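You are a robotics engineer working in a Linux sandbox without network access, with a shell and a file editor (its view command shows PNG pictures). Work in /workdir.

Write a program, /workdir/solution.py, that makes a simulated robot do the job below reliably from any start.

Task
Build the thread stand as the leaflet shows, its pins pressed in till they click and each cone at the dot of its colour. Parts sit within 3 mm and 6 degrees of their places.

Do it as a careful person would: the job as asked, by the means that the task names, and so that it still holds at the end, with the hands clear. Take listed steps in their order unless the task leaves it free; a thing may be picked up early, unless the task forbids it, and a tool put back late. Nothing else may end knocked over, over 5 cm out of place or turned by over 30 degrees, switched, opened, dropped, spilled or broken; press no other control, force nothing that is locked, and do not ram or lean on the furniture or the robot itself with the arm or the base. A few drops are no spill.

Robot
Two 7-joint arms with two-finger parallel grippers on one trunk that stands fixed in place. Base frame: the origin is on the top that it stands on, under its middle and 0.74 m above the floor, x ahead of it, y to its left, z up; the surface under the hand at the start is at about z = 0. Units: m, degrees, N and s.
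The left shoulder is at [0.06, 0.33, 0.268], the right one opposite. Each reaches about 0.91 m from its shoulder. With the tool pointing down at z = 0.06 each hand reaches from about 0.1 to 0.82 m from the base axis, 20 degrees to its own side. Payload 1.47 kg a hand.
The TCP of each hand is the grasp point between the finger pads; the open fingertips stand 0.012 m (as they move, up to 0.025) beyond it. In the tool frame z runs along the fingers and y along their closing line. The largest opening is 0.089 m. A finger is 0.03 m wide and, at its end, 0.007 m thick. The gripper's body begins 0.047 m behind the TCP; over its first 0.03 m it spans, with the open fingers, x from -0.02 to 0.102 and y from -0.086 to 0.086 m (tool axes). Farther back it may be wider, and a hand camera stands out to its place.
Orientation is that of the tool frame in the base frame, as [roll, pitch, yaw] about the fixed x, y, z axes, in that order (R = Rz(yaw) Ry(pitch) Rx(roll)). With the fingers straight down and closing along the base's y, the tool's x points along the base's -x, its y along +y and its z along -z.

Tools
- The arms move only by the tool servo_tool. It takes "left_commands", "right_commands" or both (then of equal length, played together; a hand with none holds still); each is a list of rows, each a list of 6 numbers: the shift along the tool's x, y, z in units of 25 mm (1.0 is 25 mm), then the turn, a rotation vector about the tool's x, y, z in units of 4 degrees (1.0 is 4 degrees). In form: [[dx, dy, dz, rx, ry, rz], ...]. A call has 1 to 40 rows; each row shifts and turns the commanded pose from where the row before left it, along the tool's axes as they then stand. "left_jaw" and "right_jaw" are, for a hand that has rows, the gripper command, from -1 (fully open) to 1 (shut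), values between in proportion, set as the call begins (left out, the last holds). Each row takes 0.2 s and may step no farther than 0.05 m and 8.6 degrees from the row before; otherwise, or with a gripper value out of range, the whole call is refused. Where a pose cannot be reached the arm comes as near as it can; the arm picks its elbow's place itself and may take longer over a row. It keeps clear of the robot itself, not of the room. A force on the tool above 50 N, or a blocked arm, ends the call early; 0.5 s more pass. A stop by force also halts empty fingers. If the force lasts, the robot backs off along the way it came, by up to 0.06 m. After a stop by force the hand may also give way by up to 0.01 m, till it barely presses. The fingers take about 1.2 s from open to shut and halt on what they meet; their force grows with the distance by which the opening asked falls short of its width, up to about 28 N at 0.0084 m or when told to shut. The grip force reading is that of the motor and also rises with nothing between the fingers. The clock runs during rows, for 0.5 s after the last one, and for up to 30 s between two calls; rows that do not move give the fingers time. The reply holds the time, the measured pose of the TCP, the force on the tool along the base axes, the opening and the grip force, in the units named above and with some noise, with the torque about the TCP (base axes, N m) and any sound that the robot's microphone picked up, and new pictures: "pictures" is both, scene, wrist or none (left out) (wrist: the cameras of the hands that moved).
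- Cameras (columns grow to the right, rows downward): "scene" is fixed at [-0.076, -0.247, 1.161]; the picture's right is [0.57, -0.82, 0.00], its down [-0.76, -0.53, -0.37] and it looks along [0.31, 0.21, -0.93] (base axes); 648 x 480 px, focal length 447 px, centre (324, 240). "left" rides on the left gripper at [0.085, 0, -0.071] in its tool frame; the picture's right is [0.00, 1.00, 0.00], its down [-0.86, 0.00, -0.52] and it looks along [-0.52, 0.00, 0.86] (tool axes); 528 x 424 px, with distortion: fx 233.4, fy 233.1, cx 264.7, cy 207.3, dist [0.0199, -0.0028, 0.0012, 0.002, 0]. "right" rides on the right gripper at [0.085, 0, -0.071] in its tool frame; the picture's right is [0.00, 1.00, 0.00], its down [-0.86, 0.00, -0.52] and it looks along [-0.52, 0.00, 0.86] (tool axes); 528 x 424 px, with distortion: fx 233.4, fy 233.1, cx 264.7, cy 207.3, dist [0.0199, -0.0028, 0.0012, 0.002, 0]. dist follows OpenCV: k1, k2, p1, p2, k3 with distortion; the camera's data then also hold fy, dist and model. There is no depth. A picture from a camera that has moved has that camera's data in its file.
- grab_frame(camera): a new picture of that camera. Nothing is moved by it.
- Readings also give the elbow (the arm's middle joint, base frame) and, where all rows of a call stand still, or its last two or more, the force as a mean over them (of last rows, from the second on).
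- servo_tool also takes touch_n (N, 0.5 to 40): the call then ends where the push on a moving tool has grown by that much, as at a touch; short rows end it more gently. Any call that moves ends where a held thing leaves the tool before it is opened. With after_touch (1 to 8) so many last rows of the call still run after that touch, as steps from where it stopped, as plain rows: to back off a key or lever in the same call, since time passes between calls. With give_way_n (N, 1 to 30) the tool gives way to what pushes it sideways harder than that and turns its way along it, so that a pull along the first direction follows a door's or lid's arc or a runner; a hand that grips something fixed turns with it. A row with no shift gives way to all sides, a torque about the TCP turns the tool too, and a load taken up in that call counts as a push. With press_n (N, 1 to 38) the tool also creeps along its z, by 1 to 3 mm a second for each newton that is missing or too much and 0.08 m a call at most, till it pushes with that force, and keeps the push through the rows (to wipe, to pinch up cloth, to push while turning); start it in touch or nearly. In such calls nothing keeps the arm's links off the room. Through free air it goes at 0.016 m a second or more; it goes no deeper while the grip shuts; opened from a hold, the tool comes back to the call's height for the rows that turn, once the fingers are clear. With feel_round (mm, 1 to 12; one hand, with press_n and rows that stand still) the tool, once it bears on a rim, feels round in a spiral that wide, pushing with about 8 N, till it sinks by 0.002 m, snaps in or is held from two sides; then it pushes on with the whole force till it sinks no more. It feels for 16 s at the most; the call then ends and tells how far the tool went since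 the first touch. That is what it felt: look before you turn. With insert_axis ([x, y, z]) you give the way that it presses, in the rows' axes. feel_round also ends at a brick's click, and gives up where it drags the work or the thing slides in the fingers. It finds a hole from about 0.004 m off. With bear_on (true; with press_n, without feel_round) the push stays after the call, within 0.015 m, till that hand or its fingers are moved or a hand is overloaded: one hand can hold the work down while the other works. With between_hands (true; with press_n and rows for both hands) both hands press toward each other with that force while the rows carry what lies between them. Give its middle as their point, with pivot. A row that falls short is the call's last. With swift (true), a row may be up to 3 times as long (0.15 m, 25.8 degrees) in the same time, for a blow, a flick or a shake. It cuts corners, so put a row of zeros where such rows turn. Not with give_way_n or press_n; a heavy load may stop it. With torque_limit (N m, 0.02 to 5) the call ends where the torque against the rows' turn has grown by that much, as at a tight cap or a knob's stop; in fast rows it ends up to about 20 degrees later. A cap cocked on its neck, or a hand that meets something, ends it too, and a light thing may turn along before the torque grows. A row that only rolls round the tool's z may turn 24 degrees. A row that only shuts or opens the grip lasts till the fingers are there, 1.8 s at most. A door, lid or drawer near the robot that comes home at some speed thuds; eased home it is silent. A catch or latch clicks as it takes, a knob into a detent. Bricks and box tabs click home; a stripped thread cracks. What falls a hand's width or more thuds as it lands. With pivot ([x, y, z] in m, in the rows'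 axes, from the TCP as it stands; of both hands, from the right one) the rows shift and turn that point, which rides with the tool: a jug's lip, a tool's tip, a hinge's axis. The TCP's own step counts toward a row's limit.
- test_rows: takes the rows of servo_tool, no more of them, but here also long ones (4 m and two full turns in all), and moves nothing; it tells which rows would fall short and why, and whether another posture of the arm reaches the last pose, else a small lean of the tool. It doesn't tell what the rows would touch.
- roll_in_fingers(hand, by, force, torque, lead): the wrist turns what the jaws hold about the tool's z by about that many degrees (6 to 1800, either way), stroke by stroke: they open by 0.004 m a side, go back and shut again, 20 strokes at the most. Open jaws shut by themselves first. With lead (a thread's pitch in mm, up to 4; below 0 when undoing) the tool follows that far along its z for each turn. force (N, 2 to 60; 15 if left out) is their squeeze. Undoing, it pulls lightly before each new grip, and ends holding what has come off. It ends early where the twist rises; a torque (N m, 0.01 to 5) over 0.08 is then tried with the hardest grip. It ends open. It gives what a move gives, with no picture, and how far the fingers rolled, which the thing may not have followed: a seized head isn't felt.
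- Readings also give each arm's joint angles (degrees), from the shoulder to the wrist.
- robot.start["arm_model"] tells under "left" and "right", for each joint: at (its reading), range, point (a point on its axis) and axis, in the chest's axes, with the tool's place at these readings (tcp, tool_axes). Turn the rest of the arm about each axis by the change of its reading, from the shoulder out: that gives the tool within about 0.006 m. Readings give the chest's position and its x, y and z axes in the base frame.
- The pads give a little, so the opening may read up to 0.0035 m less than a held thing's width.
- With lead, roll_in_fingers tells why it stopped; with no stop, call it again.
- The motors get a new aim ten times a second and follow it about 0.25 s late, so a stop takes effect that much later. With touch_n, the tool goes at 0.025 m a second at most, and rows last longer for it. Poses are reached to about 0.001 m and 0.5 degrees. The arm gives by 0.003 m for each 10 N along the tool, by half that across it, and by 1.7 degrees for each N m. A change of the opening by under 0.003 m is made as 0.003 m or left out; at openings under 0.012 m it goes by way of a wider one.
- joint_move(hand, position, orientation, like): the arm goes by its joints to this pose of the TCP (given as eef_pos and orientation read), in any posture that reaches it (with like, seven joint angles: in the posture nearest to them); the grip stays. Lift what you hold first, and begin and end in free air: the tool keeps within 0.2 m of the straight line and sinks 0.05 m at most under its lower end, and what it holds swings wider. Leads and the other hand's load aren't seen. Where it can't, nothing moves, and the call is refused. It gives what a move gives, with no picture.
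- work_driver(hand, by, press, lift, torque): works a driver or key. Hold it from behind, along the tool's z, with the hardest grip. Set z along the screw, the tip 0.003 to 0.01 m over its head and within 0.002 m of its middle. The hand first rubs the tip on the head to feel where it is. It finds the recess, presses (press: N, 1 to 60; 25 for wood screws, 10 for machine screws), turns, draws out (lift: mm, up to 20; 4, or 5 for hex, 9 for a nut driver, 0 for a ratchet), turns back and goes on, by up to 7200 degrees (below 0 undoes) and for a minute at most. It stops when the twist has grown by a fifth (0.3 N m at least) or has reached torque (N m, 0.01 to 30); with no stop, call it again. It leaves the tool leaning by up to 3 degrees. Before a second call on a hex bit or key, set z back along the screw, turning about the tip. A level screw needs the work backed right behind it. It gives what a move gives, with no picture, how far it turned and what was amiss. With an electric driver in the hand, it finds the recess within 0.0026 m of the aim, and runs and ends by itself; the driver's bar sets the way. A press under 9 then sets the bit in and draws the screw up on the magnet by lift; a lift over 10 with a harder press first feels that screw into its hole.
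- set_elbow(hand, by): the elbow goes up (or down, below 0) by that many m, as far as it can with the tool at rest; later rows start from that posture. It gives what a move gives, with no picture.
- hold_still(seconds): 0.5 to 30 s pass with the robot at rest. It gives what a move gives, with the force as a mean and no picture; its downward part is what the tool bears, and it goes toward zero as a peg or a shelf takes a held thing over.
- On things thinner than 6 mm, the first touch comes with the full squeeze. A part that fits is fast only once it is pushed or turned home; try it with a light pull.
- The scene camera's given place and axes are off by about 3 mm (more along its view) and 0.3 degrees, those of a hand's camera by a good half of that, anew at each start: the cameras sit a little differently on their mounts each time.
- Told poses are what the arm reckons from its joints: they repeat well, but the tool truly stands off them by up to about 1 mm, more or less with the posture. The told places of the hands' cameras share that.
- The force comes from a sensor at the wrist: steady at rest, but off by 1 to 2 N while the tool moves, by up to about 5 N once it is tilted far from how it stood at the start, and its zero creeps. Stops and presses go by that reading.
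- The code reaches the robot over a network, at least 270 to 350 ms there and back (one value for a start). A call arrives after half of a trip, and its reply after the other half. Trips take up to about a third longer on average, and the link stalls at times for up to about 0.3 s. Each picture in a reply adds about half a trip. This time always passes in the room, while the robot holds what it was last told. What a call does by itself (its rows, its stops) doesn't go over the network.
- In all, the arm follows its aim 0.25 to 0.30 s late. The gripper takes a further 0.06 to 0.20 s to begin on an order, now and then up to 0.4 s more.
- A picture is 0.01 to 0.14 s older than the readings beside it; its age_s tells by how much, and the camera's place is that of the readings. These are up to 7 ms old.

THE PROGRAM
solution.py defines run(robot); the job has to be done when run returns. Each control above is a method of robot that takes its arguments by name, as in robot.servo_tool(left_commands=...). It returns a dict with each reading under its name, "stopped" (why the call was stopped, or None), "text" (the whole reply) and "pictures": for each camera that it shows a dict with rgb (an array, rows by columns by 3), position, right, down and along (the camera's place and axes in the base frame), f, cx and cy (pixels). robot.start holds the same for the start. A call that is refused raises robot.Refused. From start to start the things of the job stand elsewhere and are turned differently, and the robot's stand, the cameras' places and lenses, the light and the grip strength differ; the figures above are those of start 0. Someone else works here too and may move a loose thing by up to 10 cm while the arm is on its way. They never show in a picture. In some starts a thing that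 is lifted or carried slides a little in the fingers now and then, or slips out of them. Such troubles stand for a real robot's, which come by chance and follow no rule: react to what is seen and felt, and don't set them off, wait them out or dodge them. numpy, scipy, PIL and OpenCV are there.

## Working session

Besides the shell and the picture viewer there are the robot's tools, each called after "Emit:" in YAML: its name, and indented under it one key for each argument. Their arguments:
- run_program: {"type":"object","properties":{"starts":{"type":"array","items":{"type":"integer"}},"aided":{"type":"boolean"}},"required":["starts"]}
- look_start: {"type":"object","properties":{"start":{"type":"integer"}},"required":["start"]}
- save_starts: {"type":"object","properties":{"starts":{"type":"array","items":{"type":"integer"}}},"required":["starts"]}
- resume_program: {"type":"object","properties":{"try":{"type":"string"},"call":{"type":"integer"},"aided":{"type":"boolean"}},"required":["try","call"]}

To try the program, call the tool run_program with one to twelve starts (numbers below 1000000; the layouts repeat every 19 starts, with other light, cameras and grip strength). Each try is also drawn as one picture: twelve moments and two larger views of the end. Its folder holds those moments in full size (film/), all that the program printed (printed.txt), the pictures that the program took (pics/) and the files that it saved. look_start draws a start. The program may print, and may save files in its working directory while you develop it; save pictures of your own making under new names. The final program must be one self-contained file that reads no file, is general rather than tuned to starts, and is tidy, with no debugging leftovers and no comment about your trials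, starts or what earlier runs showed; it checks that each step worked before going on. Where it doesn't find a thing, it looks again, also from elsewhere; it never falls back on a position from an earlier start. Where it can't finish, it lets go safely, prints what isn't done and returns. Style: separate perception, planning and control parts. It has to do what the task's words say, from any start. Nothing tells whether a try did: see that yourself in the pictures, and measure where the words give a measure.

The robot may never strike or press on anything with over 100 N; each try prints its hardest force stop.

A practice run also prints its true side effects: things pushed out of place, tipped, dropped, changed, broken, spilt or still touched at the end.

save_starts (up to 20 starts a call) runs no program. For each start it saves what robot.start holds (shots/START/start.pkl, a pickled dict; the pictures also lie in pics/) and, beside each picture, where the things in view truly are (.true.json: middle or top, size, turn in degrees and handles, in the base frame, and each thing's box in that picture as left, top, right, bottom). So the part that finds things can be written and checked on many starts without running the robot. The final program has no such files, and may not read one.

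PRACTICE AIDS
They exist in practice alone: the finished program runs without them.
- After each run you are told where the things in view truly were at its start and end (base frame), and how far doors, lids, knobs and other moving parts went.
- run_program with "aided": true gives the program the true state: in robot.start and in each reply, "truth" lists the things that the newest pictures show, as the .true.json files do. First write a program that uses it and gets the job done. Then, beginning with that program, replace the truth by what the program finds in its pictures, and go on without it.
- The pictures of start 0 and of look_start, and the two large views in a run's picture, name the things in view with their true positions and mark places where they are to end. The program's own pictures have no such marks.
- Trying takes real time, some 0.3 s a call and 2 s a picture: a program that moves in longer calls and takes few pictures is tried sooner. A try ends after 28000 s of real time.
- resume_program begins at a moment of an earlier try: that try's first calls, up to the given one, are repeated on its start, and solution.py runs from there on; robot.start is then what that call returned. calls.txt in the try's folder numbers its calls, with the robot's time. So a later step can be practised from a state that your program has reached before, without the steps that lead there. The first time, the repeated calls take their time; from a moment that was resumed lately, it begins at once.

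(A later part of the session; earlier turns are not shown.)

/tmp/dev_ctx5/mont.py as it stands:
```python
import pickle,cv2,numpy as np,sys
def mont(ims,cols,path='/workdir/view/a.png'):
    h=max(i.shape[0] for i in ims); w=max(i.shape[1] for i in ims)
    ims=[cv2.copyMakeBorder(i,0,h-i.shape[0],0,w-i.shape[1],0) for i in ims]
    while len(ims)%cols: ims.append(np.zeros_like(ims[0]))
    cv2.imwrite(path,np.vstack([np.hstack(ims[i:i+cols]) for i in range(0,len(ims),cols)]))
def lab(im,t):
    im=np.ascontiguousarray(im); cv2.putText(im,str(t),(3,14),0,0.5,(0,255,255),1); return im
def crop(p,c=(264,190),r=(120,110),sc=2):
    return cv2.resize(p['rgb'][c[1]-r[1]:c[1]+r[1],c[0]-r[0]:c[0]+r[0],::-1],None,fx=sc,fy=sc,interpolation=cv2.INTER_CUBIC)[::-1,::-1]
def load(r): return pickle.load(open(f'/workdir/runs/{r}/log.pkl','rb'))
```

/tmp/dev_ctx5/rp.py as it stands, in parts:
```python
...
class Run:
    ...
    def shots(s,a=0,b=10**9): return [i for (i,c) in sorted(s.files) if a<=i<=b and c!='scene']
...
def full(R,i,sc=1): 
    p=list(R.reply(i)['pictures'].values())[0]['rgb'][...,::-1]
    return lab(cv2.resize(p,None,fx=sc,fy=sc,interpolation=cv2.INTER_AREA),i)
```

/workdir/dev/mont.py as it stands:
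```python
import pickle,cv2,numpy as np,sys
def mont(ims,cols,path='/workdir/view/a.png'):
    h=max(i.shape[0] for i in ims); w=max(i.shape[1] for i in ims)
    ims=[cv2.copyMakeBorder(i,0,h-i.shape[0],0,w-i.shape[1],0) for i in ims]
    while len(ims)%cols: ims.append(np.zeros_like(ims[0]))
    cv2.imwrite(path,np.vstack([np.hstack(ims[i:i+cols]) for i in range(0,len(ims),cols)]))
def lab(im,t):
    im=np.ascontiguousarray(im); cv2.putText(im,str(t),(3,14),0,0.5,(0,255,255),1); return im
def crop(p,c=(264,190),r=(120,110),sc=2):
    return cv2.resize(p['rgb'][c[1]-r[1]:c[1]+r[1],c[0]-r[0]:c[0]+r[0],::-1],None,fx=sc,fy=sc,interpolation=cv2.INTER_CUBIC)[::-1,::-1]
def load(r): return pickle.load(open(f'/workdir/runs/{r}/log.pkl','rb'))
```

```bash
cd /workdir/dev; cat rp.py | head -80; cat dbg.py
```

```text
"""offline helpers: from rp import *"""
import sys,pickle,time,json,glob,os,re; sys.path.insert(0,'/workdir/dev')
import final
from final import *
from mont import mont,lab
np.set_printoptions(suppress=True,linewidth=170,precision=2)
class Run:
    class Refused(Exception): pass
    def __init__(s,name):
        s.dir=glob.glob(f'/workdir/runs/{name}*')[0] if not os.path.isdir(f'/workdir/runs/{name}') else f'/workdir/runs/{name}'
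        s.log=pickle.load(open(s.dir+'/log.pkl','rb')); s.i=0; s.stop=10**9
        files=sorted(glob.glob(s.dir+'/pics/*.png'),key=lambda f:int(os.path.basename(f).split('_')[0])); s.files={}
        for cam in ('left','right','scene'):
            F=[f for f in files if f.endswith(cam+'.png')]
            N=[i for i,(n,k,r) in enumerate(s.log) if isinstance(r,dict) and cam in r['pictures']]
            s.files.update({(i,cam):f for i,f in zip(N,F)})
        s.start=s.reply(0); s.text=open(s.dir+('/trace.txt' if os.path.exists(s.dir+'/trace.txt') else '/printed.txt')).read()
        s.mounts={}
        for n,p,r in re.findall(r'#(\d+) fit_mount \d views \[([^\]]*)\] \[([^\]]*)\]',s.text):
            s.mounts[list(s.log[int(n)][2]['pictures'])[0]]=Pose(np.array(p.split(),float)/1e3,rot_of(np.array(r.split(),float)/1e3))
    def reply(s,i):
        r=dict(s.log[i][2]); r['pictures']={c:dict(p,rgb=cv2.imread(s.files[i,c])[...,::-1]) for c,p in r['pictures'].items()}; return r
    def shots(s,a=0,b=10**9): return [i for (i,c) in sorted(s.files) if a<=i<=b and c!='scene']
    def crew(s,i):
        class R: start=s.reply(i)
        return Crew(R,Scene())
    def view(s,i,cam=None):
        c=s.crew(i); P=c.arms[0].readings['pictures']; cam=cam or list(P)[0]
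        a=c.arms[cam=="right"]; a.mount=s.mounts.get(cam); return c.view(a)
    def truth(s,i):
        T=s.log[i][2].get('truth') or []
        return T.get('things',T) if isinstance(T,dict) else T
    def _next(s,n,k):
        s.i+=1
        if s.i>s.stop or s.i>=len(s.log): raise StopIteration
        assert s.log[s.i][0]==n,(s.i,n,s.log[s.i][0])
        if isinstance(s.log[s.i][2],str): raise s.Refused(s.log[s.i][2])
        return s.reply(s.i)
    def servo_tool(s,**k): return s._next('servo_tool',k)
    def joint_move(s,**k): return s._next('joint_move',k)
    def builder(s,stop):
        """replay up to call `stop`; returns the Builder"""
        s.i=0; s.stop=stop; B=[]; init=Builder.__init__
        def i2(b,r): init(b,r); B.append(b)
        Builder.__init__=i2
        import io,contextlib
        try:
            with contextlib.redirect_stdout(io.StringIO()): run(s)
        except StopIteration: pass
        except RuntimeError: pass
        Builder.__init__=init
        return B[0]
def show(v,items=(),c=None,r=(100,90),sc=3,gam=0.75):
    c=v.project(items[0][1].p if c is None else c) if (items or c is not None) else vec(264,212)
    c=np.clip(c,r,np.array([v.width,v.height])-r).astype(int); o=c-r
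    im=cv2.resize(v.rgb[o[1]:o[1]+2*r[1],o[0]:o[0]+2*r[0],::-1],None,fx=sc,fy=sc,interpolation=cv2.INTER_CUBIC)
    im=np.ascontiguousarray((255*(np.clip(im,0,255)/255)**gam).astype(np.uint8))
    for ol,pose,col in items:
        P,_,_,vis=ol.seen_from(pose.inv()@v.pose.p); W=pose@P; vis=vis&v.shows(W)
        for uv in v.project(W[vis]): cv2.circle(im,tuple((((uv-o+0.5)*sc-0.5)*8).round().astype(int).tolist()),8,col,-1,cv2.LINE_AA,3)
    return im
def full(R,i,sc=1): 
    p=list(R.reply(i)['pictures'].values())[0]['rgb'][...,::-1]
    return lab(cv2.resize(p,None,fx=sc,fy=sc,interpolation=cv2.INTER_AREA),i)

# ---------------- dev wrapper ----------------
import pickle as _pk, time as _tm, traceback as _tb
_run=run
class _Rec:
    def __init__(s,r): s._r=r; s.Refused=r.Refused; s.start=r.start; s.log=[('start',{},s._strip(r.start))]; s.t=0
    def _strip(s,r):
        r=dict(r); r['pictures']={k:{a:b for a,b in v.items() if a!='rgb'} for k,v in (r.get('pictures') or {}).items()}; return r
    def __getattr__(s,n):
        def f(**k):
            try: r=getattr(s._r,n)(**k)
            except s.Refused as e:
                s.log.append((n,k,str(e))); print('   REFUSED',n,e); raise
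            s.log.append((n,k,s._strip(r))); return r
        return f
def run(robot):
    import io,contextlib
    r=_Rec(robot); t=_tm.process_time(); out=io.StringIO()
    with contextlib.redirect_stdout(out):
        try: _run(r)
        except Exception: print(_tb.format_exc())
    _pk.dump(r.log,open('log.pkl','wb')); open('trace.txt','w').write(out.getvalue())
    L=[l for l in out.getvalue().splitlines() if not l.startswith('   ') and not l.endswith(': done')]
    print('\n'.join(l[:110] for l in L[-4:]),'cpu',round(_tm.process_time()-t))
```

```bash
cd /workdir/dev; ./py <<'E'
from rp import *
R=Run('018_start86')
for i in range(123,141):
    n,k,r=R.log[i]
    if isinstance(r,dict): print(i,n,np.array(r['left_eef_pos'])*1e3,r['left_orientation'],r['left_force'],r['left_opening'],r['left_grip_force'],(r['stopped'] or '')[:40], [l for l in r['text'].splitlines() if l.startswith('heard')])
S=R.shots(123,140); print(S)
mont([full(R,i) for i in S[:6]],3)
E
```

```text
123 servo_tool [448.6 415.8  72.6] [-180.0, -0.2, 69.9] [0.1, 0.2, 0.5] 0.0269 0.0  []
124 servo_tool [448.8 415.8  72.8] [-180.0, -0.2, 69.9] [0.7, 0.1, 0.4] 0.009 28.3  []
125 servo_tool [449.1 416.5 215.4] [-180.0, -0.2, 69.9] [0.3, -0.1, 0.0] 0.009 28.2  []
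126 joint_move [449.2 416.4 215. ] [-180.0, -0.2, 69.9] [0.4, -0.1, -0.2] 0.009 27.8  []
127 joint_move [449.3 416.1 215. ] [-180.0, -0.2, 69.9] [0.3, 0.0, -0.2] 0.009 27.3  []
128 joint_move [139.4 -87.9 209.4] [179.9, -0.1, -0.5] [0.2, 0.2, -0.2] 0.009 27.8  []
129 servo_tool [137.9 -87.7 209. ] [179.9, -0.2, -0.4] [0.3, 0.1, -0.3] 0.009 28.2  []
130 servo_tool [138.3 -87.5 133.7] [179.9, -0.2, -0.4] [0.1, 0.2, 0.6] 0.009 27.7 stopped in row 6 (left hand): the force  []
131 servo_tool [138.4 -87.  211.5] [179.8, -0.2, -0.4] [0.1, 0.3, -0.1] 0.009 27.4  []
132 joint_move [138.  -86.8 208.8] [180.0, -0.1, -60.3] [0.0, 0.2, -0.3] 0.009 28.2  []
133 servo_tool [138.1 -86.8 208.9] [180.0, -0.2, -60.2] [0.2, 0.1, -0.2] 0.009 28.1  []
134 servo_tool [139.5 -87.3 133.8] [180.0, -0.1, -60.2] [0.1, 0.8, 4.0] 0.009 28.2  []
135 joint_move [139.5 -87.3 133.8] [180.0, -0.2, -60.1] [0.3, 0.5, 3.8] 0.009 28.3  []
136 servo_tool [139.2 -86.9 133.8] [180.0, -0.3, -60.2] [1.0, -0.3, 2.9] 0.009 27.8  []
137 servo_tool [139.3 -87.1 133.8] [180.0, -0.2, -60.2] [0.8, -0.1, 3.2] 0.009 27.8  []
138 servo_tool [139.1 -87.5 133.4] [180.0, 0.0, -60.2] [0.1, 0.8, 1.7] 0.009 27.8 stopped in row 2 (left hand): the force  []
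139 servo_tool [139.6 -87.4 210.9] [179.9, -0.2, -60.1] [0.0, 0.1, -0.6] 0.009 27.4  []
140 servo_tool [139.5 -87.2 210.4] [180.0, -0.2, -60.2] [0.1, 0.3, -0.5] 0.009 27.6  []
[123, 129, 133, 136, 137, 138]
```

View /workdir/view/a.png

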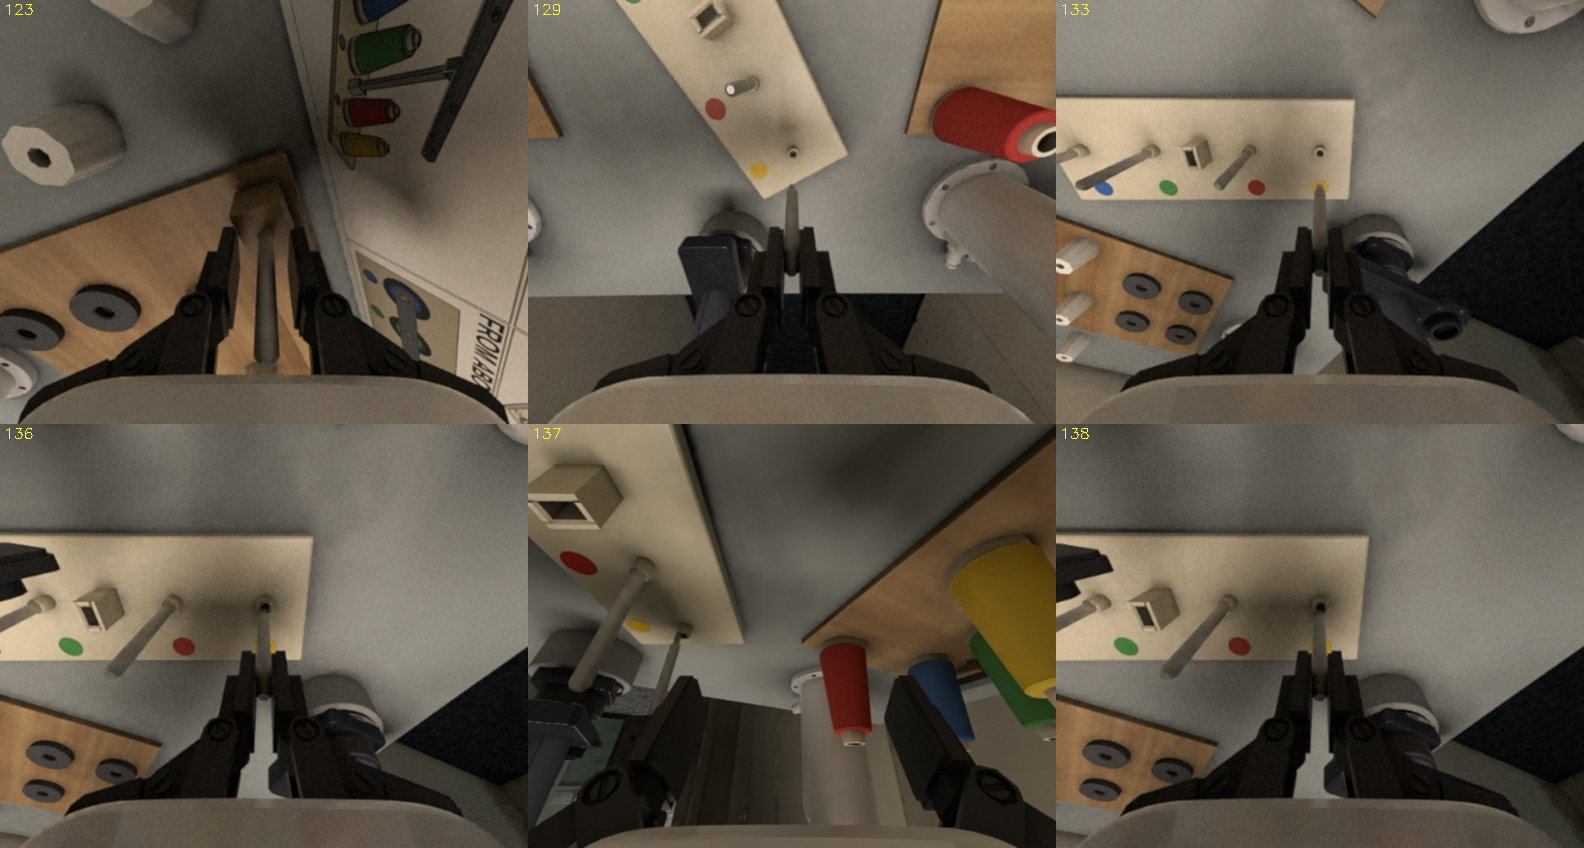

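```bash
cd /workdir/dev; cat p3c_find.py p3d_scene.py
```

```text
# =====================================================================================
# Perception: finding things on the table
# =====================================================================================

RUN_ON = 0.6  # how much edges that run on past a rod's ends count against it


class TopView:
    """The edges of several pictures, laid onto level planes over a patch of the table."""

    def __init__(self, views, low, high, cell):
        self.views, self.cell = views, cell
        self.grid = np.stack(np.meshgrid(np.arange(low[0], high[0], cell), np.arange(low[1], high[1], cell),
                                         indexing="ij"), -1).astype(np.float32)
        self._planes = {}

    def image_of(self, view, z):
        """A view's logarithmic colours on the plane at a height, and which cells it shows."""
        points = np.dstack([self.grid[::4, ::4], np.full(self.grid[::4, ::4].shape[:2], z)])
        sparse = np.dstack([view.project(points), unit(view.pose.p - points)[..., 2]]).astype(np.float32)
        rows, columns = np.indices(self.grid.shape[:2], np.float32) / 4
        u, v, steepness = cv2.split(cv2.remap(sparse, columns, rows, cv2.INTER_LINEAR, borderMode=cv2.BORDER_REPLICATE))
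        seen = (cv2.remap(view.clear, u, v, cv2.INTER_NEAREST) > 0) & (steepness > 0.5)
        blur = 0.4 * self.cell * view.focal[0] / max(view.pose.p[2] - z, 0.05)
        return cv2.remap(cv2.GaussianBlur(np.log(view.rgb + 20), (0, 0), blur), u, v, cv2.INTER_LINEAR), seen

    def _edges_of(self, view, z):
        image, seen = self.image_of(view, z)
        image = cv2.GaussianBlur(image, (0, 0), 0.7)
        gx, gy = cv2.Sobel(image, cv2.CV_32F, 0, 1, scale=1 / 8), cv2.Sobel(image, cv2.CV_32F, 1, 0, scale=1 / 8)
        xx, yy, xy = (cv2.transform(product, np.full((1, 3), 1 / 3)) for product in (gx * gx, gy * gy, gx * gy))
        energy = xx + yy + np.float32(0.015 ** 2)
        planes = [(xx - yy) / energy, 2 * xy / energy]
        for tone in (BRIGHT, WARM):
            sx, sy = cv2.transform(gx, tone[None]), cv2.transform(gy, tone[None])
            length = np.sqrt(sx * sx + sy * sy + np.float32(0.025 ** 2))
            planes += [sx / length, sy / length]
        return np.stack(planes + [np.ones_like(energy)]) * seen

    def planes(self, z):
        """Doubled edge direction, slope of brightness and slope of warmth at a height, as means over the views."""
        level = round(z / 0.0045)
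        if level not in self._planes:
            total = sum(self._edges_of(view, 0.0045 * level) for view in self.views)
            self._planes[level] = total[:-1] / np.maximum(total[-1], 1)
        return self._planes[level]

    def scores(self, outline, most=56):
        """How well the outline, seen from above, fits with its origin over each cell."""
        points, along, outward, visible = outline.seen_from(vec(0, 0, 10))
        chosen = np.flatnonzero(visible & (np.abs(along[:, 2]) < 0.5))
        chosen = chosen[np.linspace(0, len(chosen) - 1, min(most, len(chosen))).round().astype(int)]
        total = np.zeros(self.grid.shape[:2], np.float32)
        for k in chosen:
            normal = unit(vec(along[k, 1], -along[k, 0]))
            nx, ny = normal if normal @ outward[k, :2] > 0 else -normal
            bright, warm = outline.tone[k] @ BRIGHT, outline.tone[k] @ WARM
            weights = (0, 0, -bright * nx, -bright * ny, -warm * nx, -warm * ny) if outline.tone[k].any() else (
                nx * nx - ny * ny, 2 * nx * ny)
            shift = np.round(points[k, :2] / self.cell).astype(int)
            source, target = (tuple(slice(max(s * d, 0), max(size + min(s * d, 0), 0))
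                                    for d, size in zip(shift, total.shape)) for s in (1, -1))
            for plane, weight in zip(self.planes(points[k, 2]), weights):
                if abs(weight) > 0.01 and total[target].size:
                    cv2.scaleAdd(plane[source], weight, total[target], total[target])
        return total / len(chosen)

    def peaks(self, kind, poses, count):
        """The best places of a kind of thing that stands in one of the poses, shifted over the patch."""
        best, which = np.full(self.grid.shape[:2], -1, np.float32), np.zeros(self.grid.shape[:2], int)
        for index, pose in enumerate(poses):
            score = self.scores(kind.outline.moved(pose))
            if kind.beyond:
                score -= RUN_ON * np.maximum(self.scores(kind.beyond.moved(pose)), 0)
            which[score > best] = index
            best = np.maximum(best, score)
        tops = np.argwhere((best == ndimage.maximum_filter(best, 7)) & (best > 0.2))
        tops = tops[np.argsort(-best[tuple(tops.T)])[:count]]
        return [poses[which[i, j]].shifted(vec(*self.grid[i, j], 0)) for i, j in tops]


def headings_for(kind, rest):
    """The turns about the vertical under which a thing at rest has to be looked for."""
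    if kind.is_round and rest != "lying":
        return [0.0]
    length = max(kind.height / 2, kind.radius)
    span = {BASE: 2 * np.pi, HOLDER: 2 * np.pi, CONE: 2 * np.pi}.get(kind, 2 * np.pi if rest == "on edge" else np.pi)
    turns = np.arange(0, span, 2.5 * kind.cell / length)
    return turns[turns < 0.9] - 0.45 if kind in (PIN_BOARD, CONE_BOARD) else turns


def play_of(kind, rest, shift, rise):
    """Prior spread of a resting thing's pose, in shift and turn."""
    if kind.is_round and rest != "lying":
        return vec(shift, shift, rise, 0, 0, 0)
    turn = shift / max(kind.height / 2, kind.radius)
    tilt = 0 if kind in (BASE, PIN_BOARD, CONE_BOARD) else min(turn, 0.04)
    return vec(shift, shift, rise, tilt, tilt, turn)


def refit(views, thing, shift, rise=0.0005, screens=(), outline=None):
    """The thing, fitted to the views from where it is thought to be."""
    depth = min(norm(view.pose.p - thing.middle) for view in views)
    reaches = np.geomspace(np.clip(1.5 * shift * views[0].focal[0] / depth, 2, 10), 1.5, 3)
    fit = fit_outline(views, outline or thing.kind.outline, thing.pose, play_of(thing.kind, thing.rest, shift, rise),
                      Pose(thing.middle), reaches, screens)
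    return replace(thing, pose=fit.pose, support=fit.support, seen=fit.seen)


def shifts(size):
    return [vec(x, y, 0, 0, 0, 0) * size for x, y in ((0, 0), (1, 0), (-1, 0), (0, 1), (0, -1))]


def tilts(angle, rise=0.0):
    return [np.roll(start, 3) + vec(0, 0, rise * start.any(), 0, 0, 0) for start in shifts(angle)]


def refit_widely(views, thing, frame, play, starts, screens=()):
    """Fits a thing that may have slid or tipped, from several `starts` (changes about `frame`).

    The first start is the likeliest; another has to fit clearly better."""
    fits = [fit_outline(views, thing.kind.outline, nudged(thing.pose, start, frame), play, frame, (4, 3, 2, 1.5), screens)
            for start in starts]
    best = max(fits, key=lambda fit: fit.seen * (fit.support - 0.3 + 0.08 * (fit is fits[0])))
    return replace(thing, pose=best.pose, support=best.support, seen=best.seen)


def refit_held(views, thing, frame):
    """Fits a held part, which can only slide and turn between the pads; `frame` has the tool's axes there."""
    lengthwise = frame.R.T @ thing.pose.axis
    starts = [vec(*(slide * lengthwise), 0, turn, 0) for slide in (0, -0.005, 0.005) for turn in (0, -0.1, 0.1, -0.23, 0.23)]
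    return refit_widely(views, thing, frame, vec(0.0012, 0.0008, 0.002, 0.01, 0.04, 0.01), starts)


def candidates(views, kind, rest, low, high, count):
    """Rough places where a thing of this kind may rest in a patch of the table."""
    margin = max(kind.height / 2, kind.radius)
    top = TopView(views, low - margin, high + margin, kind.cell)
    level = 0.0045 if kind.height else 0.0
    poses = [Pose((0, 0, level), rot_z(turn)) @ kind.rests[rest] for turn in headings_for(kind, rest)]
    found = [Thing(kind, pose.raised(-level), rest) for pose in top.peaks(kind, poses, 2 * count)]
    return [thing for thing in found if (low < thing.middle[:2]).all() and (thing.middle[:2] < high).all()][:count]


def shine_of(image):
    """How well a pin along the rows fits at each cell (1 mm): a grey shine between two dark rims, that ends with it."""
    image = cv2.blur(image, (7, 1))
    bright, warm, is_seen = image[..., 0], image[..., 1], image[..., 2] > 0.99
    rims = np.where(is_seen, bright, np.float32(99))
    shine = np.clip((bright - np.maximum(np.roll(rims, 4, 0), np.roll(rims, -4, 0))) / 0.1, 0, 1)
    shine *= is_seen & (warm < 0.17)
    ends = cv2.blur(shine, (21, 1))
    return cv2.blur(shine, (81, 1)) - RUN_ON * np.maximum(np.roll(ends, 63, 1), np.roll(ends, -63, 1))


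def lying_pins(view, centre, radius):
    """Rough places of pins that lie around a point, with their shine as their support."""
    top = TopView([view], centre[:2] - radius - 0.06, centre[:2] + radius + 0.06, 0.001)
    image, seen = top.image_of(view, 0.009)
    image = np.dstack([(image - np.log(view.tint)) @ np.column_stack([BRIGHT, WARM]), seen]).astype(np.float32)
    middle = (np.array(image.shape[1::-1]) - 1) / 2
    found = []
    for turn in range(0, 180, 3):
        matrix = cv2.getRotationMatrix2D(middle.tolist(), turn, 1)
        score = shine_of(cv2.warpAffine(image, matrix, image.shape[1::-1]))
        for row, column in np.argwhere((score == cv2.dilate(score, np.ones((7, 61)))) & (score > 0.25)):
            y, x = cv2.invertAffineTransform(matrix) @ vec(column, row, 1) * 0.001 + top.grid[0, 0, ::-1]
            pose = Pose((x, y, 0.0045), rot_z(np.radians(90 - turn))) @ PIN.rests["lying"]
            found.append(Thing(PIN, pose, "lying", float(score[row, column])))
    best = []
    for thing in sorted(found, key=lambda thing: -thing.support):
        if all(norm(thing.middle - other.middle) > 0.025 for other in best):
            best.append(thing)
    return best


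def hue_gap(a, b):
    return np.abs((a - b + 180) % 360 - 180)


def colours_of(views, surface, pose):
    """The colours of a surface's points, wherever a view shows them."""
    colours = [np.zeros((0, 3))]
    for view in views:
        points, _, _, visible = surface.seen_from(pose.inv() @ view.pose.p)
        points = (pose @ points)[visible]
        points = points[view.shows(points)]
        if len(points):
            colours.append(view.colours(view.project(points)) / view.tint)
    return np.concatenate(colours).astype(np.float32)


def hue_of(colours, least_saturation):
    """The hue (degrees) that most of the colours share, or None."""
    if len(colours) < 5:
        return None
    hues, saturations, _ = cv2.cvtColor(np.maximum(colours, 0)[None], cv2.COLOR_RGB2HSV)[0].T
    alike = (hue_gap(hues[:, None], hues) < 15) & (saturations > least_saturation)
    best = np.argmax(alike.sum(1))
    return float(hues[best]) if alike[best].mean() > 0.55 else None


# =====================================================================================
# Perception: what stands where
# =====================================================================================

SURE, DOUBTFUL = 0.55, 0.35  # support above which a thing is taken as found, and below which as gone


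def levelled(pose, z=0.0):
    return Pose((*pose.p[:2], z), rot_z(pose.yaw))


def overlap(thing, solids):
    """How deep the core of a thing lies in any of the solids."""
    core = thing.pose @ thing.kind.hull[:, :3]
    return max((-(solid.distance(core) - 0.5 * thing.kind.hull[:, 3]).min() for solid in solids), default=-1.0)


class Scene:
    """The base, the two boards, the loose parts and the parts built so far (these in the base's frame)."""

    def __init__(self):
        self.fixtures = {}
        self.furniture = []
        self.loose = []
        self.built = []
        self.dot_hues = []

    @property
    def base(self):
        return self.fixtures[BASE].pose

    def in_place(self, thing):
        return thing.placed(self.base) if thing in self.built else thing

    def at_station(self, x):
        return [thing for thing in self.built if abs(thing.pose.p[0] - x) < 0.02]

    def solids(self, *left_out):
        """The solids of all loose and built parts."""
        return [solid for thing in self.loose + self.built if thing not in left_out
                for solid in self.in_place(thing).solids]

    def screens(self, *left_out):
        """What may hide a part: the other parts, and what stands up from the base and the boards."""
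        return self.solids(*left_out) + [solid for thing in self.fixtures.values() for solid in thing.solids[1:]]

    def supports(self):
        return [TABLE] + [solid for thing in self.fixtures.values() for solid in thing.solids]

    def level_at(self, point):
        """Height of the table, board or base plate under a point."""
        plates = [thing.solids[0] for thing in self.fixtures.values()]
        return max([2 * plate.half[2] for plate in plates if plate.distance(vec(*point[:2], 0.004)[None]) < 0.004],
                   default=0.0)

    def levels_under(self, thing):
        return sorted({self.level_at(point) for point in thing.pose @ thing.kind.hull[:, :3]})

    def settle(self, thing):
        """Lifts a loose part that seems sunk into what it rests on."""
        if thing.rest in thing.kind.rests:
            height = (thing.kind.rests[thing.rest] @ vec(0, 0, thing.kind.height / 2))[2]
            thing.pose = thing.pose.raised(max(self.level_at(thing.middle) + height - thing.middle[2], 0))

    def open_spots(self, kind, near, count=3):
        """Level places, nearest to a point first, with room for a part and for a hand around it."""
        grid = np.array([(x, y, 0.03) for x in np.arange(0.18, 0.5, 0.03) for y in np.arange(-0.6, 0.6, 0.03)])
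        size = max(kind.height / 2, kind.radius)
        boards = [self.fixtures[board].solids[0] for board in (PIN_BOARD, CONE_BOARD)]
        solids = self.solids() + self.furniture + COLUMNS + HEAD_POST + self.supports()[1:]
        room = np.min([solid.distance(grid) for solid in solids if solid.pose.p[2] + solid.half[2] > 0.012], 0) - size
        edge = np.min([np.abs(replace(board, half=board.half + EZ).distance(grid)) for board in boards], 0) - size
        costs = np.linalg.norm((grid - near)[:, :2], axis=1) + 10 * np.maximum(0.07 - room, 0) + 50 * np.maximum(-edge, 0)
        spots = []
        for spot in grid[np.argsort(costs)]:
            if len(spots) < count and all(norm((spot - other)[:2]) > 0.08 for other in spots):
                spots.append(vec(*spot[:2], self.level_at(spot)))
        return spots

    def missing(self, kind):
        """How many parts of a kind are neither built in nor known to lie somewhere."""
        return NEEDED[kind] - sum(t.kind is kind for t in self.built) - len(self.at_hand(kind))

    def at_hand(self, kind, hue=None):
        return [t for t in self.loose if t.kind is kind and t.support >= DOUBTFUL and hue in (None, t.hue)]

    # ---- base and boards

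    def spot_fixture(self, views, kind, low, high):
        """Searches a patch of the table for the base or a board."""
        found = [refit([view], thing, 2 * kind.cell, 0.004, self.solids())
                 for view in views for thing in candidates([view], kind, "standing", low, high, 6)]
        found = [thing for thing in found if thing.seen >= 0.6 * len(kind.outline)]
        best = max(found, key=lambda thing: thing.support, default=None)
        if best is None or best.support < (0.8 if kind is BASE else 0.62):
            return False
        self.move_fixture(kind, best.pose)
        return True

    def furnish(self):
        """Places the walls, the leaflet and the tub, which stand around the pin board."""
        self.furniture = [solid.moved(Pose(self.fixtures[PIN_BOARD].pose.p)) for solid in AROUND_PIN_BOARD]

    def move_fixture(self, kind, pose):
        """Notes a new place of the base or a board; what stands in a board's slots goes along."""
        pose, before = levelled(pose), self.fixtures.get(kind)
        for part, (board, slots) in SLOTS.items():
            if board is kind and before is None:
                self.loose += [Thing(part, pose @ slot, IN_SLOT, 1.0) for slot in slots]
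            elif board is kind:
                for thing in self.loose:
                    if thing.kind is part and thing.rest == IN_SLOT:
                        thing.pose = pose @ before.pose.inv() @ thing.pose
        self.fixtures[kind] = Thing(kind, pose)

    def adjust_board(self, views, kind):
        board = self.fixtures[kind]
        fits = [refit(views, replace(board, pose=board.pose.shifted(start[:3])), 0.006, 0.001, self.solids())
                for start in shifts(0.011)]
        best = max(fits, key=lambda fit: fit.support)
        if best.support >= SURE:
            self.move_fixture(kind, best.pose)

    def sight_base(self, views, screens=()):
        """The base as these views show it from its known place."""
        return refit(views, self.fixtures[BASE], 0.002, 0.001, self.solids() + list(screens),
                     BASE.outline + BOSS_HOLES)

    def anchor(self, view, base, screens=()):
        """Shifts a view's camera so that it sees the base at a given pose; tells whether the base was clear in it."""
        seen = self.sight_base([view], screens)
        view.pose = base @ seen.pose.inv() @ view.pose
        return seen.seen >= 40 and seen.support >= SURE

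    def read_dots(self, views):
        """Notes the hues of the dots, and returns the camera's tint, which the pale plate gives away."""
        tint = np.median(colours_of(views, PLATE_FACE, self.base), 0) / PLATE_COLOUR
        hues = [hue_of(colours_of(views, dot, self.base) / tint, 0.1) for dot in DOTS]
        if None not in hues:
            self.dot_hues = hues
        return tint

    # ---- built parts

    def sight_top(self, views, mast, base, screens):
        """How far the top of the built mast, which has some play, stands aside of the base's middle."""
        thing = mast.placed(base)
        fit = fit_outline(views, MAST.outline, thing.pose, vec(0.0003, 0.0003, 0.0005, 0.02, 0.02, 0),
                          thing.pose, (4, 2, 1.5), self.solids(mast) + screens)
        if fit.support >= SURE and fit.seen >= 10:
            mast.pose = base.inv() @ fit.pose
        return base.R @ (mast.pose @ vec(0, 0, MAST.height) * vec(1, 1, 0))

    def sight_built(self, views, thing):
        """A part that has just been let go, as the views show it: in its seat, or stuck above it."""
        placed = thing.placed(self.base)
        base = self.sight_base(views, placed.solids)
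        base = base.pose if base.support >= DOUBTFUL else self.base
        placed, starts = thing.placed(base), [vec(0, 0, rise, 0, 0, 0) for rise in (0, 0.006, 0.012)]
        seen = refit_widely(views, placed, Pose(placed.middle), vec(0.002, 0.002, 0.003, 0.03, 0.03, 0.02), starts,
                            self.solids(*self.at_station(thing.pose.p[0])))
        return seen.placed(base.inv())

    # ---- loose parts

    def _dot_hue_of(self, views, cone):
        hue = hue_of(colours_of(views, THREAD, cone.pose), 0.3)
        if hue is not None:
            nearest = min(self.dot_hues, key=lambda dot: hue_gap(dot, hue))
            if hue_gap(nearest, hue) < 30:
                return nearest
        return None

    def sight_loose(self, views, thing, shift, screens):
        """A loose part as the views show it. It may lean where it stands in the base or rests on an edge."""
        if thing.rest == IN_SLOT:
            play = play_of(thing.kind, thing.rest, 0.001, 0.0005)
            return refit_widely(views, thing, Pose(thing.middle), play, shifts(0.005), screens)
        if thing.rest == IN_BASE:
            play = vec(0.001, 0.001, 0.003, 0.06, 0.06, 0)
            return refit_widely(views, thing, Pose(thing.pose.p + 0.008 * EZ), play, tilts(0.1), screens)
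        thing = refit(views, thing, shift, 0.001, screens)
        levels = self.levels_under(thing)
        if len(levels) > 1 or levels == [PLATE_TOP]:
            play = vec(0.002, 0.002, 0.004, 0.1, 0.1, 0.03)
            thing = refit_widely(views, thing, Pose(thing.middle), play, tilts(0.13, 0.005), screens)
        self.settle(thing)
        return thing

    def _in_holes(self, kind):
        """A part of this kind in each hole that it may stand in."""
        board, slots = SLOTS.get(kind, (BASE, ()))
        return ([Thing(kind, self.fixtures[board].pose @ slot, IN_SLOT) for slot in slots]
                + [Thing(kind, self.base @ Pose((x, 0, 0.021)), IN_BASE)
                   for x in STATIONS if kind is PIN and not self.at_station(x)])

    def spot(self, views, kind, centre, radius):
        """Searches the table around a point for parts of a kind and keeps the best of all known."""
        low, high = centre[:2] - radius, centre[:2] + radius
        screens = self.screens(*[thing for thing in self.loose if thing.kind is kind or thing.support < SURE])
        guesses = [thing for thing in self._in_holes(kind) if norm((thing.middle - centre)[:2]) < radius]
        for rest in kind.rests:
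            guesses += [replace(thing, pose=thing.pose.raised(self.level_at(thing.middle)))
                        for thing in candidates(views, kind, rest, low, high, 4 + NEEDED[kind])]
        found = []
        for guess in guesses:
            thing = self.sight_loose(views, guess, 2 * kind.cell, screens)
            if kind is CONE:
                thing.hue = self._dot_hue_of(views, thing)
            if thing.support >= SURE and thing.seen >= 0.25 * len(kind.outline) and (
                    kind is not CONE or thing.hue is not None):
                found.append(thing)
        self._keep_best(kind, found)

    def _keep_best(self, kind, found):
        built = [thing for thing in self.built if thing.kind is kind]
        others = [thing for thing in self.loose if thing.kind is not kind]
        taken = self.furniture + HEAD_POST + COLUMNS + self.solids(*self.loose)
        kept = []
        for thing in sorted(found + [t for t in self.loose if t.kind is kind], key=lambda t: -t.support):
            rivals = kept + [t for t in others if t.support > thing.support]
            if (len(kept) + len(built) < NEEDED[kind]
                    and overlap(thing, taken + [solid for t in rivals for solid in t.solids]) < 0
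                    and (thing.hue is None or thing.hue not in [t.hue for t in kept + built])):
                kept.append(thing)
        self.loose = others + kept

    def check(self, view, but):
        """The loose parts, but for one, that the view should show and does not."""
        gone = []
        for thing in self.loose:
            if (thing is not but and thing.kind not in SLOTS and thing.support >= DOUBTFUL
                    and norm(thing.middle - view.pose.p) < 0.35 and view.shows(thing.middle[None], border=25)):
                seen = refit([view], thing, 0.003, 0.001, self.screens(thing))
                if seen.seen >= 0.3 * len(thing.kind.outline) and seen.support < 0.25:
                    gone.append(thing)
        return gone
```

```bash
cd /workdir/dev; cat p3b_parts.py; cat cs.py extract.py
```

```text
# =====================================================================================
# Perception: the parts and the boards that they come on
# =====================================================================================

STATIONS = (-0.135, -0.055, 0.055, 0.135)
DOT_Y, PLATE_TOP, BOSS_TOP, SOCKET_TOP, BOARD_TOP = -0.048, 0.017, 0.029, 0.047, 0.009


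def joined(outlines):
    outlines = list(outlines)
    return sum(outlines[1:], outlines[0])


def rim(low, high, z, counts, tone=ANY, face=1):
    """The four edges of a level rectangle."""
    (x0, y0), (x1, y1), up = low, high, face * EZ
    return joined([crease((x0, y0, z), (x1, y0, z), counts[0], up, up, tone, -EY),
                   crease((x0, y1, z), (x1, y1, z), counts[0], up, up, tone, EY),
                   crease((x0, y0, z), (x0, y1, z), counts[1], up, up, tone, -EX),
                   crease((x1, y0, z), (x1, y1, z), counts[1], up, up, tone, EX)])


def on_its_side(height, middle, slope=0.0):
    """Rest of a part whose axis lies along -x, its point at `middle` being `height` over the top."""
    return Pose((0, 0, height), rot_y(-np.pi / 2 - slope)) @ Pose((0, 0, -middle))


@dataclass(eq=False)
class Kind:
    """A kind of thing. Its frame lies in the middle of its foot, with z up as it is built in.

    `beyond` continues a rod's edges past its ends: an edge that runs on there belongs to something else."""
    name: str
    outline: Outline
    solids: list
    rests: dict
    height: float = 0.0
    is_round: bool = False
    hull: np.ndarray = None
    cell: float = 0.0015
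    beyond: Outline = None

    @property
    def radius(self):
        return max(norm(s.half[:2]) if not s.corner else s.corner for s in self.solids)


PIN = Kind(
    "spool pin",
    flanks((0.0045, 0.012), (0.0045, 0.095), 16) + flanks((0.0026, 0.0), (0.0026, 0.008), 3)
    + ring(0.0027, 0.097, 6) + ring(0.0024, 0.0, 8, face=-1, wall=0) + ring(0.0043, 0.012, 10, face=-1, wall=0),
    [drum(0.0045, 0, 0.097)], {"lying": on_its_side(0.0045, 0.0485)}, 0.097, True,
    beads((0, 0, 0.004), (0, 0, 0.093), 0.005, 0.008),
    beyond=joined(flanks((0.0045, z), (0.0045, z + 0.024), 4) for z in (-0.028, 0.101)))

PAD = Kind(
    "felt pad",
    disc_edge(0.0279, 0.008, 32, DARK) + disc_edge(0.0085, 0.008, 12, BRIGHT, is_hole=True),
    [drum(0.027, 0, 0.008)], {"standing": Pose()}, 0.008, True,
    np.array([(0.022 * np.cos(a), 0.022 * np.sin(a), 0.004, 0.006) for a in np.arange(16) * np.pi / 8]))

HOLDER = Kind(
    "cone holder",
    ring(0.0143, 0.04, 20, BRIGHT) + ring(0.0048, 0.04, 12, DARK) + flanks((0.0185, 0.002), (0.0146, 0.038), 5)
    + ring(0.0187, 0.0, 20, face=-1, wall=0.1),
    [drum(0.0195, 0, 0.02), drum(0.0172, 0.02, 0.04)],
    {"standing": Pose(), "lying": on_its_side(0.016, 0.02, 0.105), "upside down": Pose((0, 0, 0.04), FLIP)},
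    0.04, True, np.array([(0, 0, 0.012, 0.0215), (0, 0, 0.028, 0.018)]))

CONE = Kind(
    "cone",
    ring(0.011, 0.11, 16, wall=0) + ring(0.0072, 0.11, 14, DARK) + ring(0.0188, 0.099, 20, wall=0.1)
    + flanks((0.0272, 0.014), (0.019, 0.097), 12) + ring(0.0255, 0.0, 20, face=-1, wall=0.1),
    [drum(0.028, 0, 0.035), drum(0.0255, 0.035, 0.068), drum(0.0222, 0.068, 0.1), drum(0.0115, 0.1, 0.11)],
    {"standing": Pose(), "lying": on_its_side(0.0225, 0.055, 0.095)}, 0.11, True,
    np.array([(0, 0, z, 0.0295 - 0.1 * z) for z in (0.018, 0.036, 0.054, 0.072, 0.092)]
             + [(0.02 * np.cos(a), 0.02 * np.sin(a), 0.006, 0.008) for a in np.arange(10) * np.pi / 5]))

THREAD = joined(ring(0.0286 - 0.099 * z, z, 10, face=0, wall=0.1) for z in (0.03, 0.055, 0.08))

MAST = Kind(
    "mast", box_edges((-0.004, -0.008, 0), (0.004, 0.008, 0.2), (2, 3, 14)),
    [block((-0.004, -0.008, 0), (0.004, 0.008, 0.2))],
    {"lying": on_its_side(0.004, 0.1), "on edge": on_its_side(0.008, 0.1) @ Pose(R=rot_z(np.pi / 2))},
    0.2, False, beads((0, 0, 0.008), (0, 0, 0.192), 0.009, 0.01), 0.002,
    joined(box_edges((-0.004, -0.008, z), (0.004, 0.008, z + 0.032), (0, 0, 3)) for z in (-0.038, 0.206)))

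GUIDE = Kind(
    "guide",
    box_edges((-0.148, -0.0125, 0.018), (0.148, 0.0125, 0.026), (16, 3, 0))
    + joined(ring(0.0052, 0.0265, 8, WARM, at=(x, 0)) for x in STATIONS)
    + rim((-0.0085, -0.0125), (0.0085, 0.0125), 0, (2, 3), face=-1)
    + rim((-0.0048, -0.0088), (0.0048, 0.0088), 0, (2, 3), face=-1),
    [block((-0.148, -0.0125, 0.018), (0.148, 0.0125, 0.027)), block((-0.0085, -0.0125, 0), (0.0085, 0.0125, 0.018))],
    {"standing": Pose(), "upside down": Pose((0, 0, 0.0265), FLIP),
     "on edge": Pose((0, 0.013, 0.0125), rot_x(np.pi / 2))}, 0.026, False,
    np.vstack([beads((-0.142, y, 0.022), (0.142, y, 0.022), 0.008, 0.014) for y in (-0.006, 0.006)]
              + [beads((0, -0.004, 0.009), (0, 0.004, 0.009), 0.011)]), 0.003)

DOT_EDGES = joined(ring(0.011, PLATE_TOP, 24, DARK, at=(x, DOT_Y)) for x in STATIONS)
BOSS_HOLES = joined(ring(0.00407, BOSS_TOP, 10, DARK, at=(x, 0)) for x in STATIONS)
PLATE_COLOUR = np.float32([1.0, 0.98, 0.89])
PLATE_FACE = joined(ring(0.015, PLATE_TOP, 6, at=(x, 0.03)) for x in STATIONS)
DOTS = [ring(0.005, PLATE_TOP, 8, at=(x, DOT_Y)) for x in STATIONS]
BASE = Kind(
    "base", DOT_EDGES + rim((-0.1725, -0.066), (0.1725, 0.054), PLATE_TOP, (16, 6), BRIGHT),
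    [block((-0.1725, -0.066, 0), (0.1725, 0.054, PLATE_TOP)), block((-0.0085, -0.0125, 0), (0.0085, 0.0125, SOCKET_TOP))]
    + [drum(0.007, 0, BOSS_TOP, (x, 0)) for x in STATIONS], {"standing": Pose()}, cell=0.004)

BOARD_EDGES = rim((-0.16, -0.135), (0.16, 0.135), BOARD_TOP, (20, 16), WARM)
BOARD_SLAB = block((-0.16, -0.135, 0), (0.16, 0.135, BOARD_TOP))
PIN_BOARD = Kind(
    "pin board", BOARD_EDGES + rim((0.12, -0.1175), (0.15, 0.1175), 0.038, (2, 14)),
    [BOARD_SLAB, block((0.12, -0.1175, 0), (0.15, 0.1175, 0.038))], {"standing": Pose()}, cell=0.004)
CONE_BOARD = Kind(
    "cone board", BOARD_EDGES + rim((0.11, 0.0055), (0.14, 0.0345), 0.038, (2, 2)),
    [BOARD_SLAB, block((0.11, 0.005, 0), (0.14, 0.035, 0.04))]
    + [block((x - 0.006, -0.123, 0), (x + 0.006, -0.079, 0.03)) for x in (-0.075, 0.075)],
    {"standing": Pose()}, cell=0.004)
SLOTS = {PIN: (PIN_BOARD, [Pose((0.135, y, BOARD_TOP)) for y in (-0.1005, -0.0335, 0.0335, 0.1005)]),
         MAST: (CONE_BOARD, [Pose((0.125, 0.02, BOARD_TOP), rot_z(np.pi / 2))])}
IN_SLOT, IN_BASE = "in its slot", "loose in the base"
NEEDED = {PIN: 4, PAD: 4, HOLDER: 4, CONE: 4, MAST: 1, GUIDE: 1}

TABLE = block((-2, -2, -1), (2, 2, 0))
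AROUND_PIN_BOARD = [
    block((-2, 0.3, -1), (2, 2, 2)),  # side wall
    block((0.435, -2, -1), (2, 2, 2)),  # front wall
    Solid(Pose((0.295, 0.045, 0.125), rot_y(0.55)), vec(0.02, 0.22, 0.165)),  # leaflet
    block((0.185, -0.465, 0), (0.435, -0.165, 0.11))]  # tub
HEAD_POST = ([drum(0.05, 0, 0.09, (0.003, 0)), block((-0.13, -0.031, 0.088), (0.076, 0.031, 0.118)),
              Solid(Pose((-0.0925, 0, 0.425), rot_y(-0.291)), vec(0.03, 0.03, 0.34), 0.03),
              drum(0.11, 0.69, 0.91, (-0.16, 0))])
UNKNOWN_ROOM = [block((-2, -2, -1), (-0.3, 2, 2)), block((-2, -2, -1), (-0.14, 2, 0.25)),
                block((-2, -2, -1), (0, -0.7, 2)), block((-2, -2, -1), (2, -0.92, 2)), block((-2, -2, 0.95), (2, 2, 2))]
COLUMNS = [drum(0.064, 0, 0.02, SHOULDER[hand][:2]) for hand in HANDS]


@dataclass(eq=False)
class Thing:
    """A thing as it was last seen."""
    kind: Kind
    pose: Pose
    rest: str = "standing"
    support: float = 0.0
    seen: int = 0
    hue: float = None

    @property
    def middle(self):
        return self.pose @ vec(0, 0, self.kind.height / 2)

    @property
    def solids(self):
        return [solid.moved(self.pose) for solid in self.kind.solids]

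    def placed(self, frame):
        return replace(self, pose=frame @ self.pose)


from rp import *
KINDS={k.name:k for k in (PIN,PAD,HOLDER,CONE,MAST,GUIDE,BASE,PIN_BOARD,CONE_BOARD)}
def th(d): return Thing(KINDS[d['kind']],Pose(d['p'],d['R']),d['rest'],d['support'],100,d['hue'])
def scene_of(st,s=None):
    s=s or Scene(); s.fixtures={t.kind:t for t in map(th,st['fixtures'])}; s.loose=list(map(th,st['loose'])); s.built=list(map(th,st['built'])); s.dot_hues=st['hues']
    s.furniture=[Solid(Pose(p,R),h,c) for p,R,h,c in st['furniture']][:4]
    for p,R,h,c in st['furniture'][4:]:
        if abs(h[2]-.0485)<1e-4 and R[2,2]>.99: s.loose.append(Thing(PIN,Pose(p-vec(0,0,.0485)),IN_SLOT,1.,100))
    return s
_runs={}
def run_of(name): 
    if name not in _runs: _runs[name]=Run(name)
    return _runs[name]
def views_of(name,e):
    V=[]
    for i,hand,p,R,tint in e['views']:
        c=run_of(name).crew(i); a=c.arms[hand=='right']; a.mount=Pose(p,R); a.tint=tint; V.append(c.view(a))
    return V
def cases(what,pat='*'):
    return [(os.path.basename(f)[:-4],e) for f in sorted(glob.glob(f'/workdir/cases/{pat}.pkl')) for e in pickle.load(open(f,'rb')) if e['what']==what]
def cheat_of(e):
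    T=[d for d in e['after']['loose'] if d['kind']==e['kind'] and d['support']==.8]
    return th(T[-1]) if T else None
"""python3 extract.py SOLFILE RUN...  -> /workdir/cases/RUN.pkl: scene states at spot() and pick_up() calls"""
import sys,os,io,contextlib,pickle; sys.path.insert(0,'/workdir/dev')
import rp
os.makedirs('/workdir/cases',exist_ok=True); os.chdir('/tmp')
import types
for name in sys.argv[2:]:
    M=types.ModuleType('sol'); sys.modules['sol']=M; exec(open('/workdir/dev/'+sys.argv[1]).read(),M.__dict__)
    R=rp.Run(name); out=[]
    def th(t): return dict(kind=t.kind.name,p=t.pose.p,R=t.pose.R,rest=t.rest,support=t.support,hue=t.hue)
    def state(s): return dict(fixtures=[th(t) for t in s.fixtures.values()],loose=[th(t) for t in s.loose],built=[th(t) for t in s.built],hues=s.dot_hues,
        furniture=[(x.pose.p,x.pose.R,x.half,x.corner) for x in s.furniture])
    cv=M.Crew.view
    def view(c,a):
        v=cv(c,a); v.tag=(R.i,a.hand,a.mount.p,a.mount.R,a.tint); return v
    M.Crew.view=view
    sp=M.Scene.spot
    def spot(s,V,kind,c,rad):
        e=dict(what='spot',i=R.i,views=[v.tag for v in V],kind=kind.name,c=c,rad=rad,before=state(s)); sp(s,V,kind,c,rad); e['after']=state(s); out.append(e)
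    M.Scene.spot=spot
    pl=M.Crew.nearest_first
    def nf(c,p):
        f=sys._getframe(1)
        if f.f_code.co_name=='pick_up' and f.f_locals.get('final'):
            out.append(dict(what='pick',i=R.i,step=str(f.f_locals['step']),thing=th(f.f_locals['thing']),state=state(c.scene),q=[a.q for a in c.arms]))
        return pl(c,p)
    M.Crew.nearest_first=nf
    with contextlib.redirect_stdout(io.StringIO()):
        try: M._run(M._Rec(R))
        except Exception as e: print(name,'ended',repr(e),R.i,len(R.log),file=sys.stderr)
    pickle.dump(out,open(f'/workdir/cases/{name}.pkl','wb')); print(name,len(out),R.i,len(R.log),flush=True)
```

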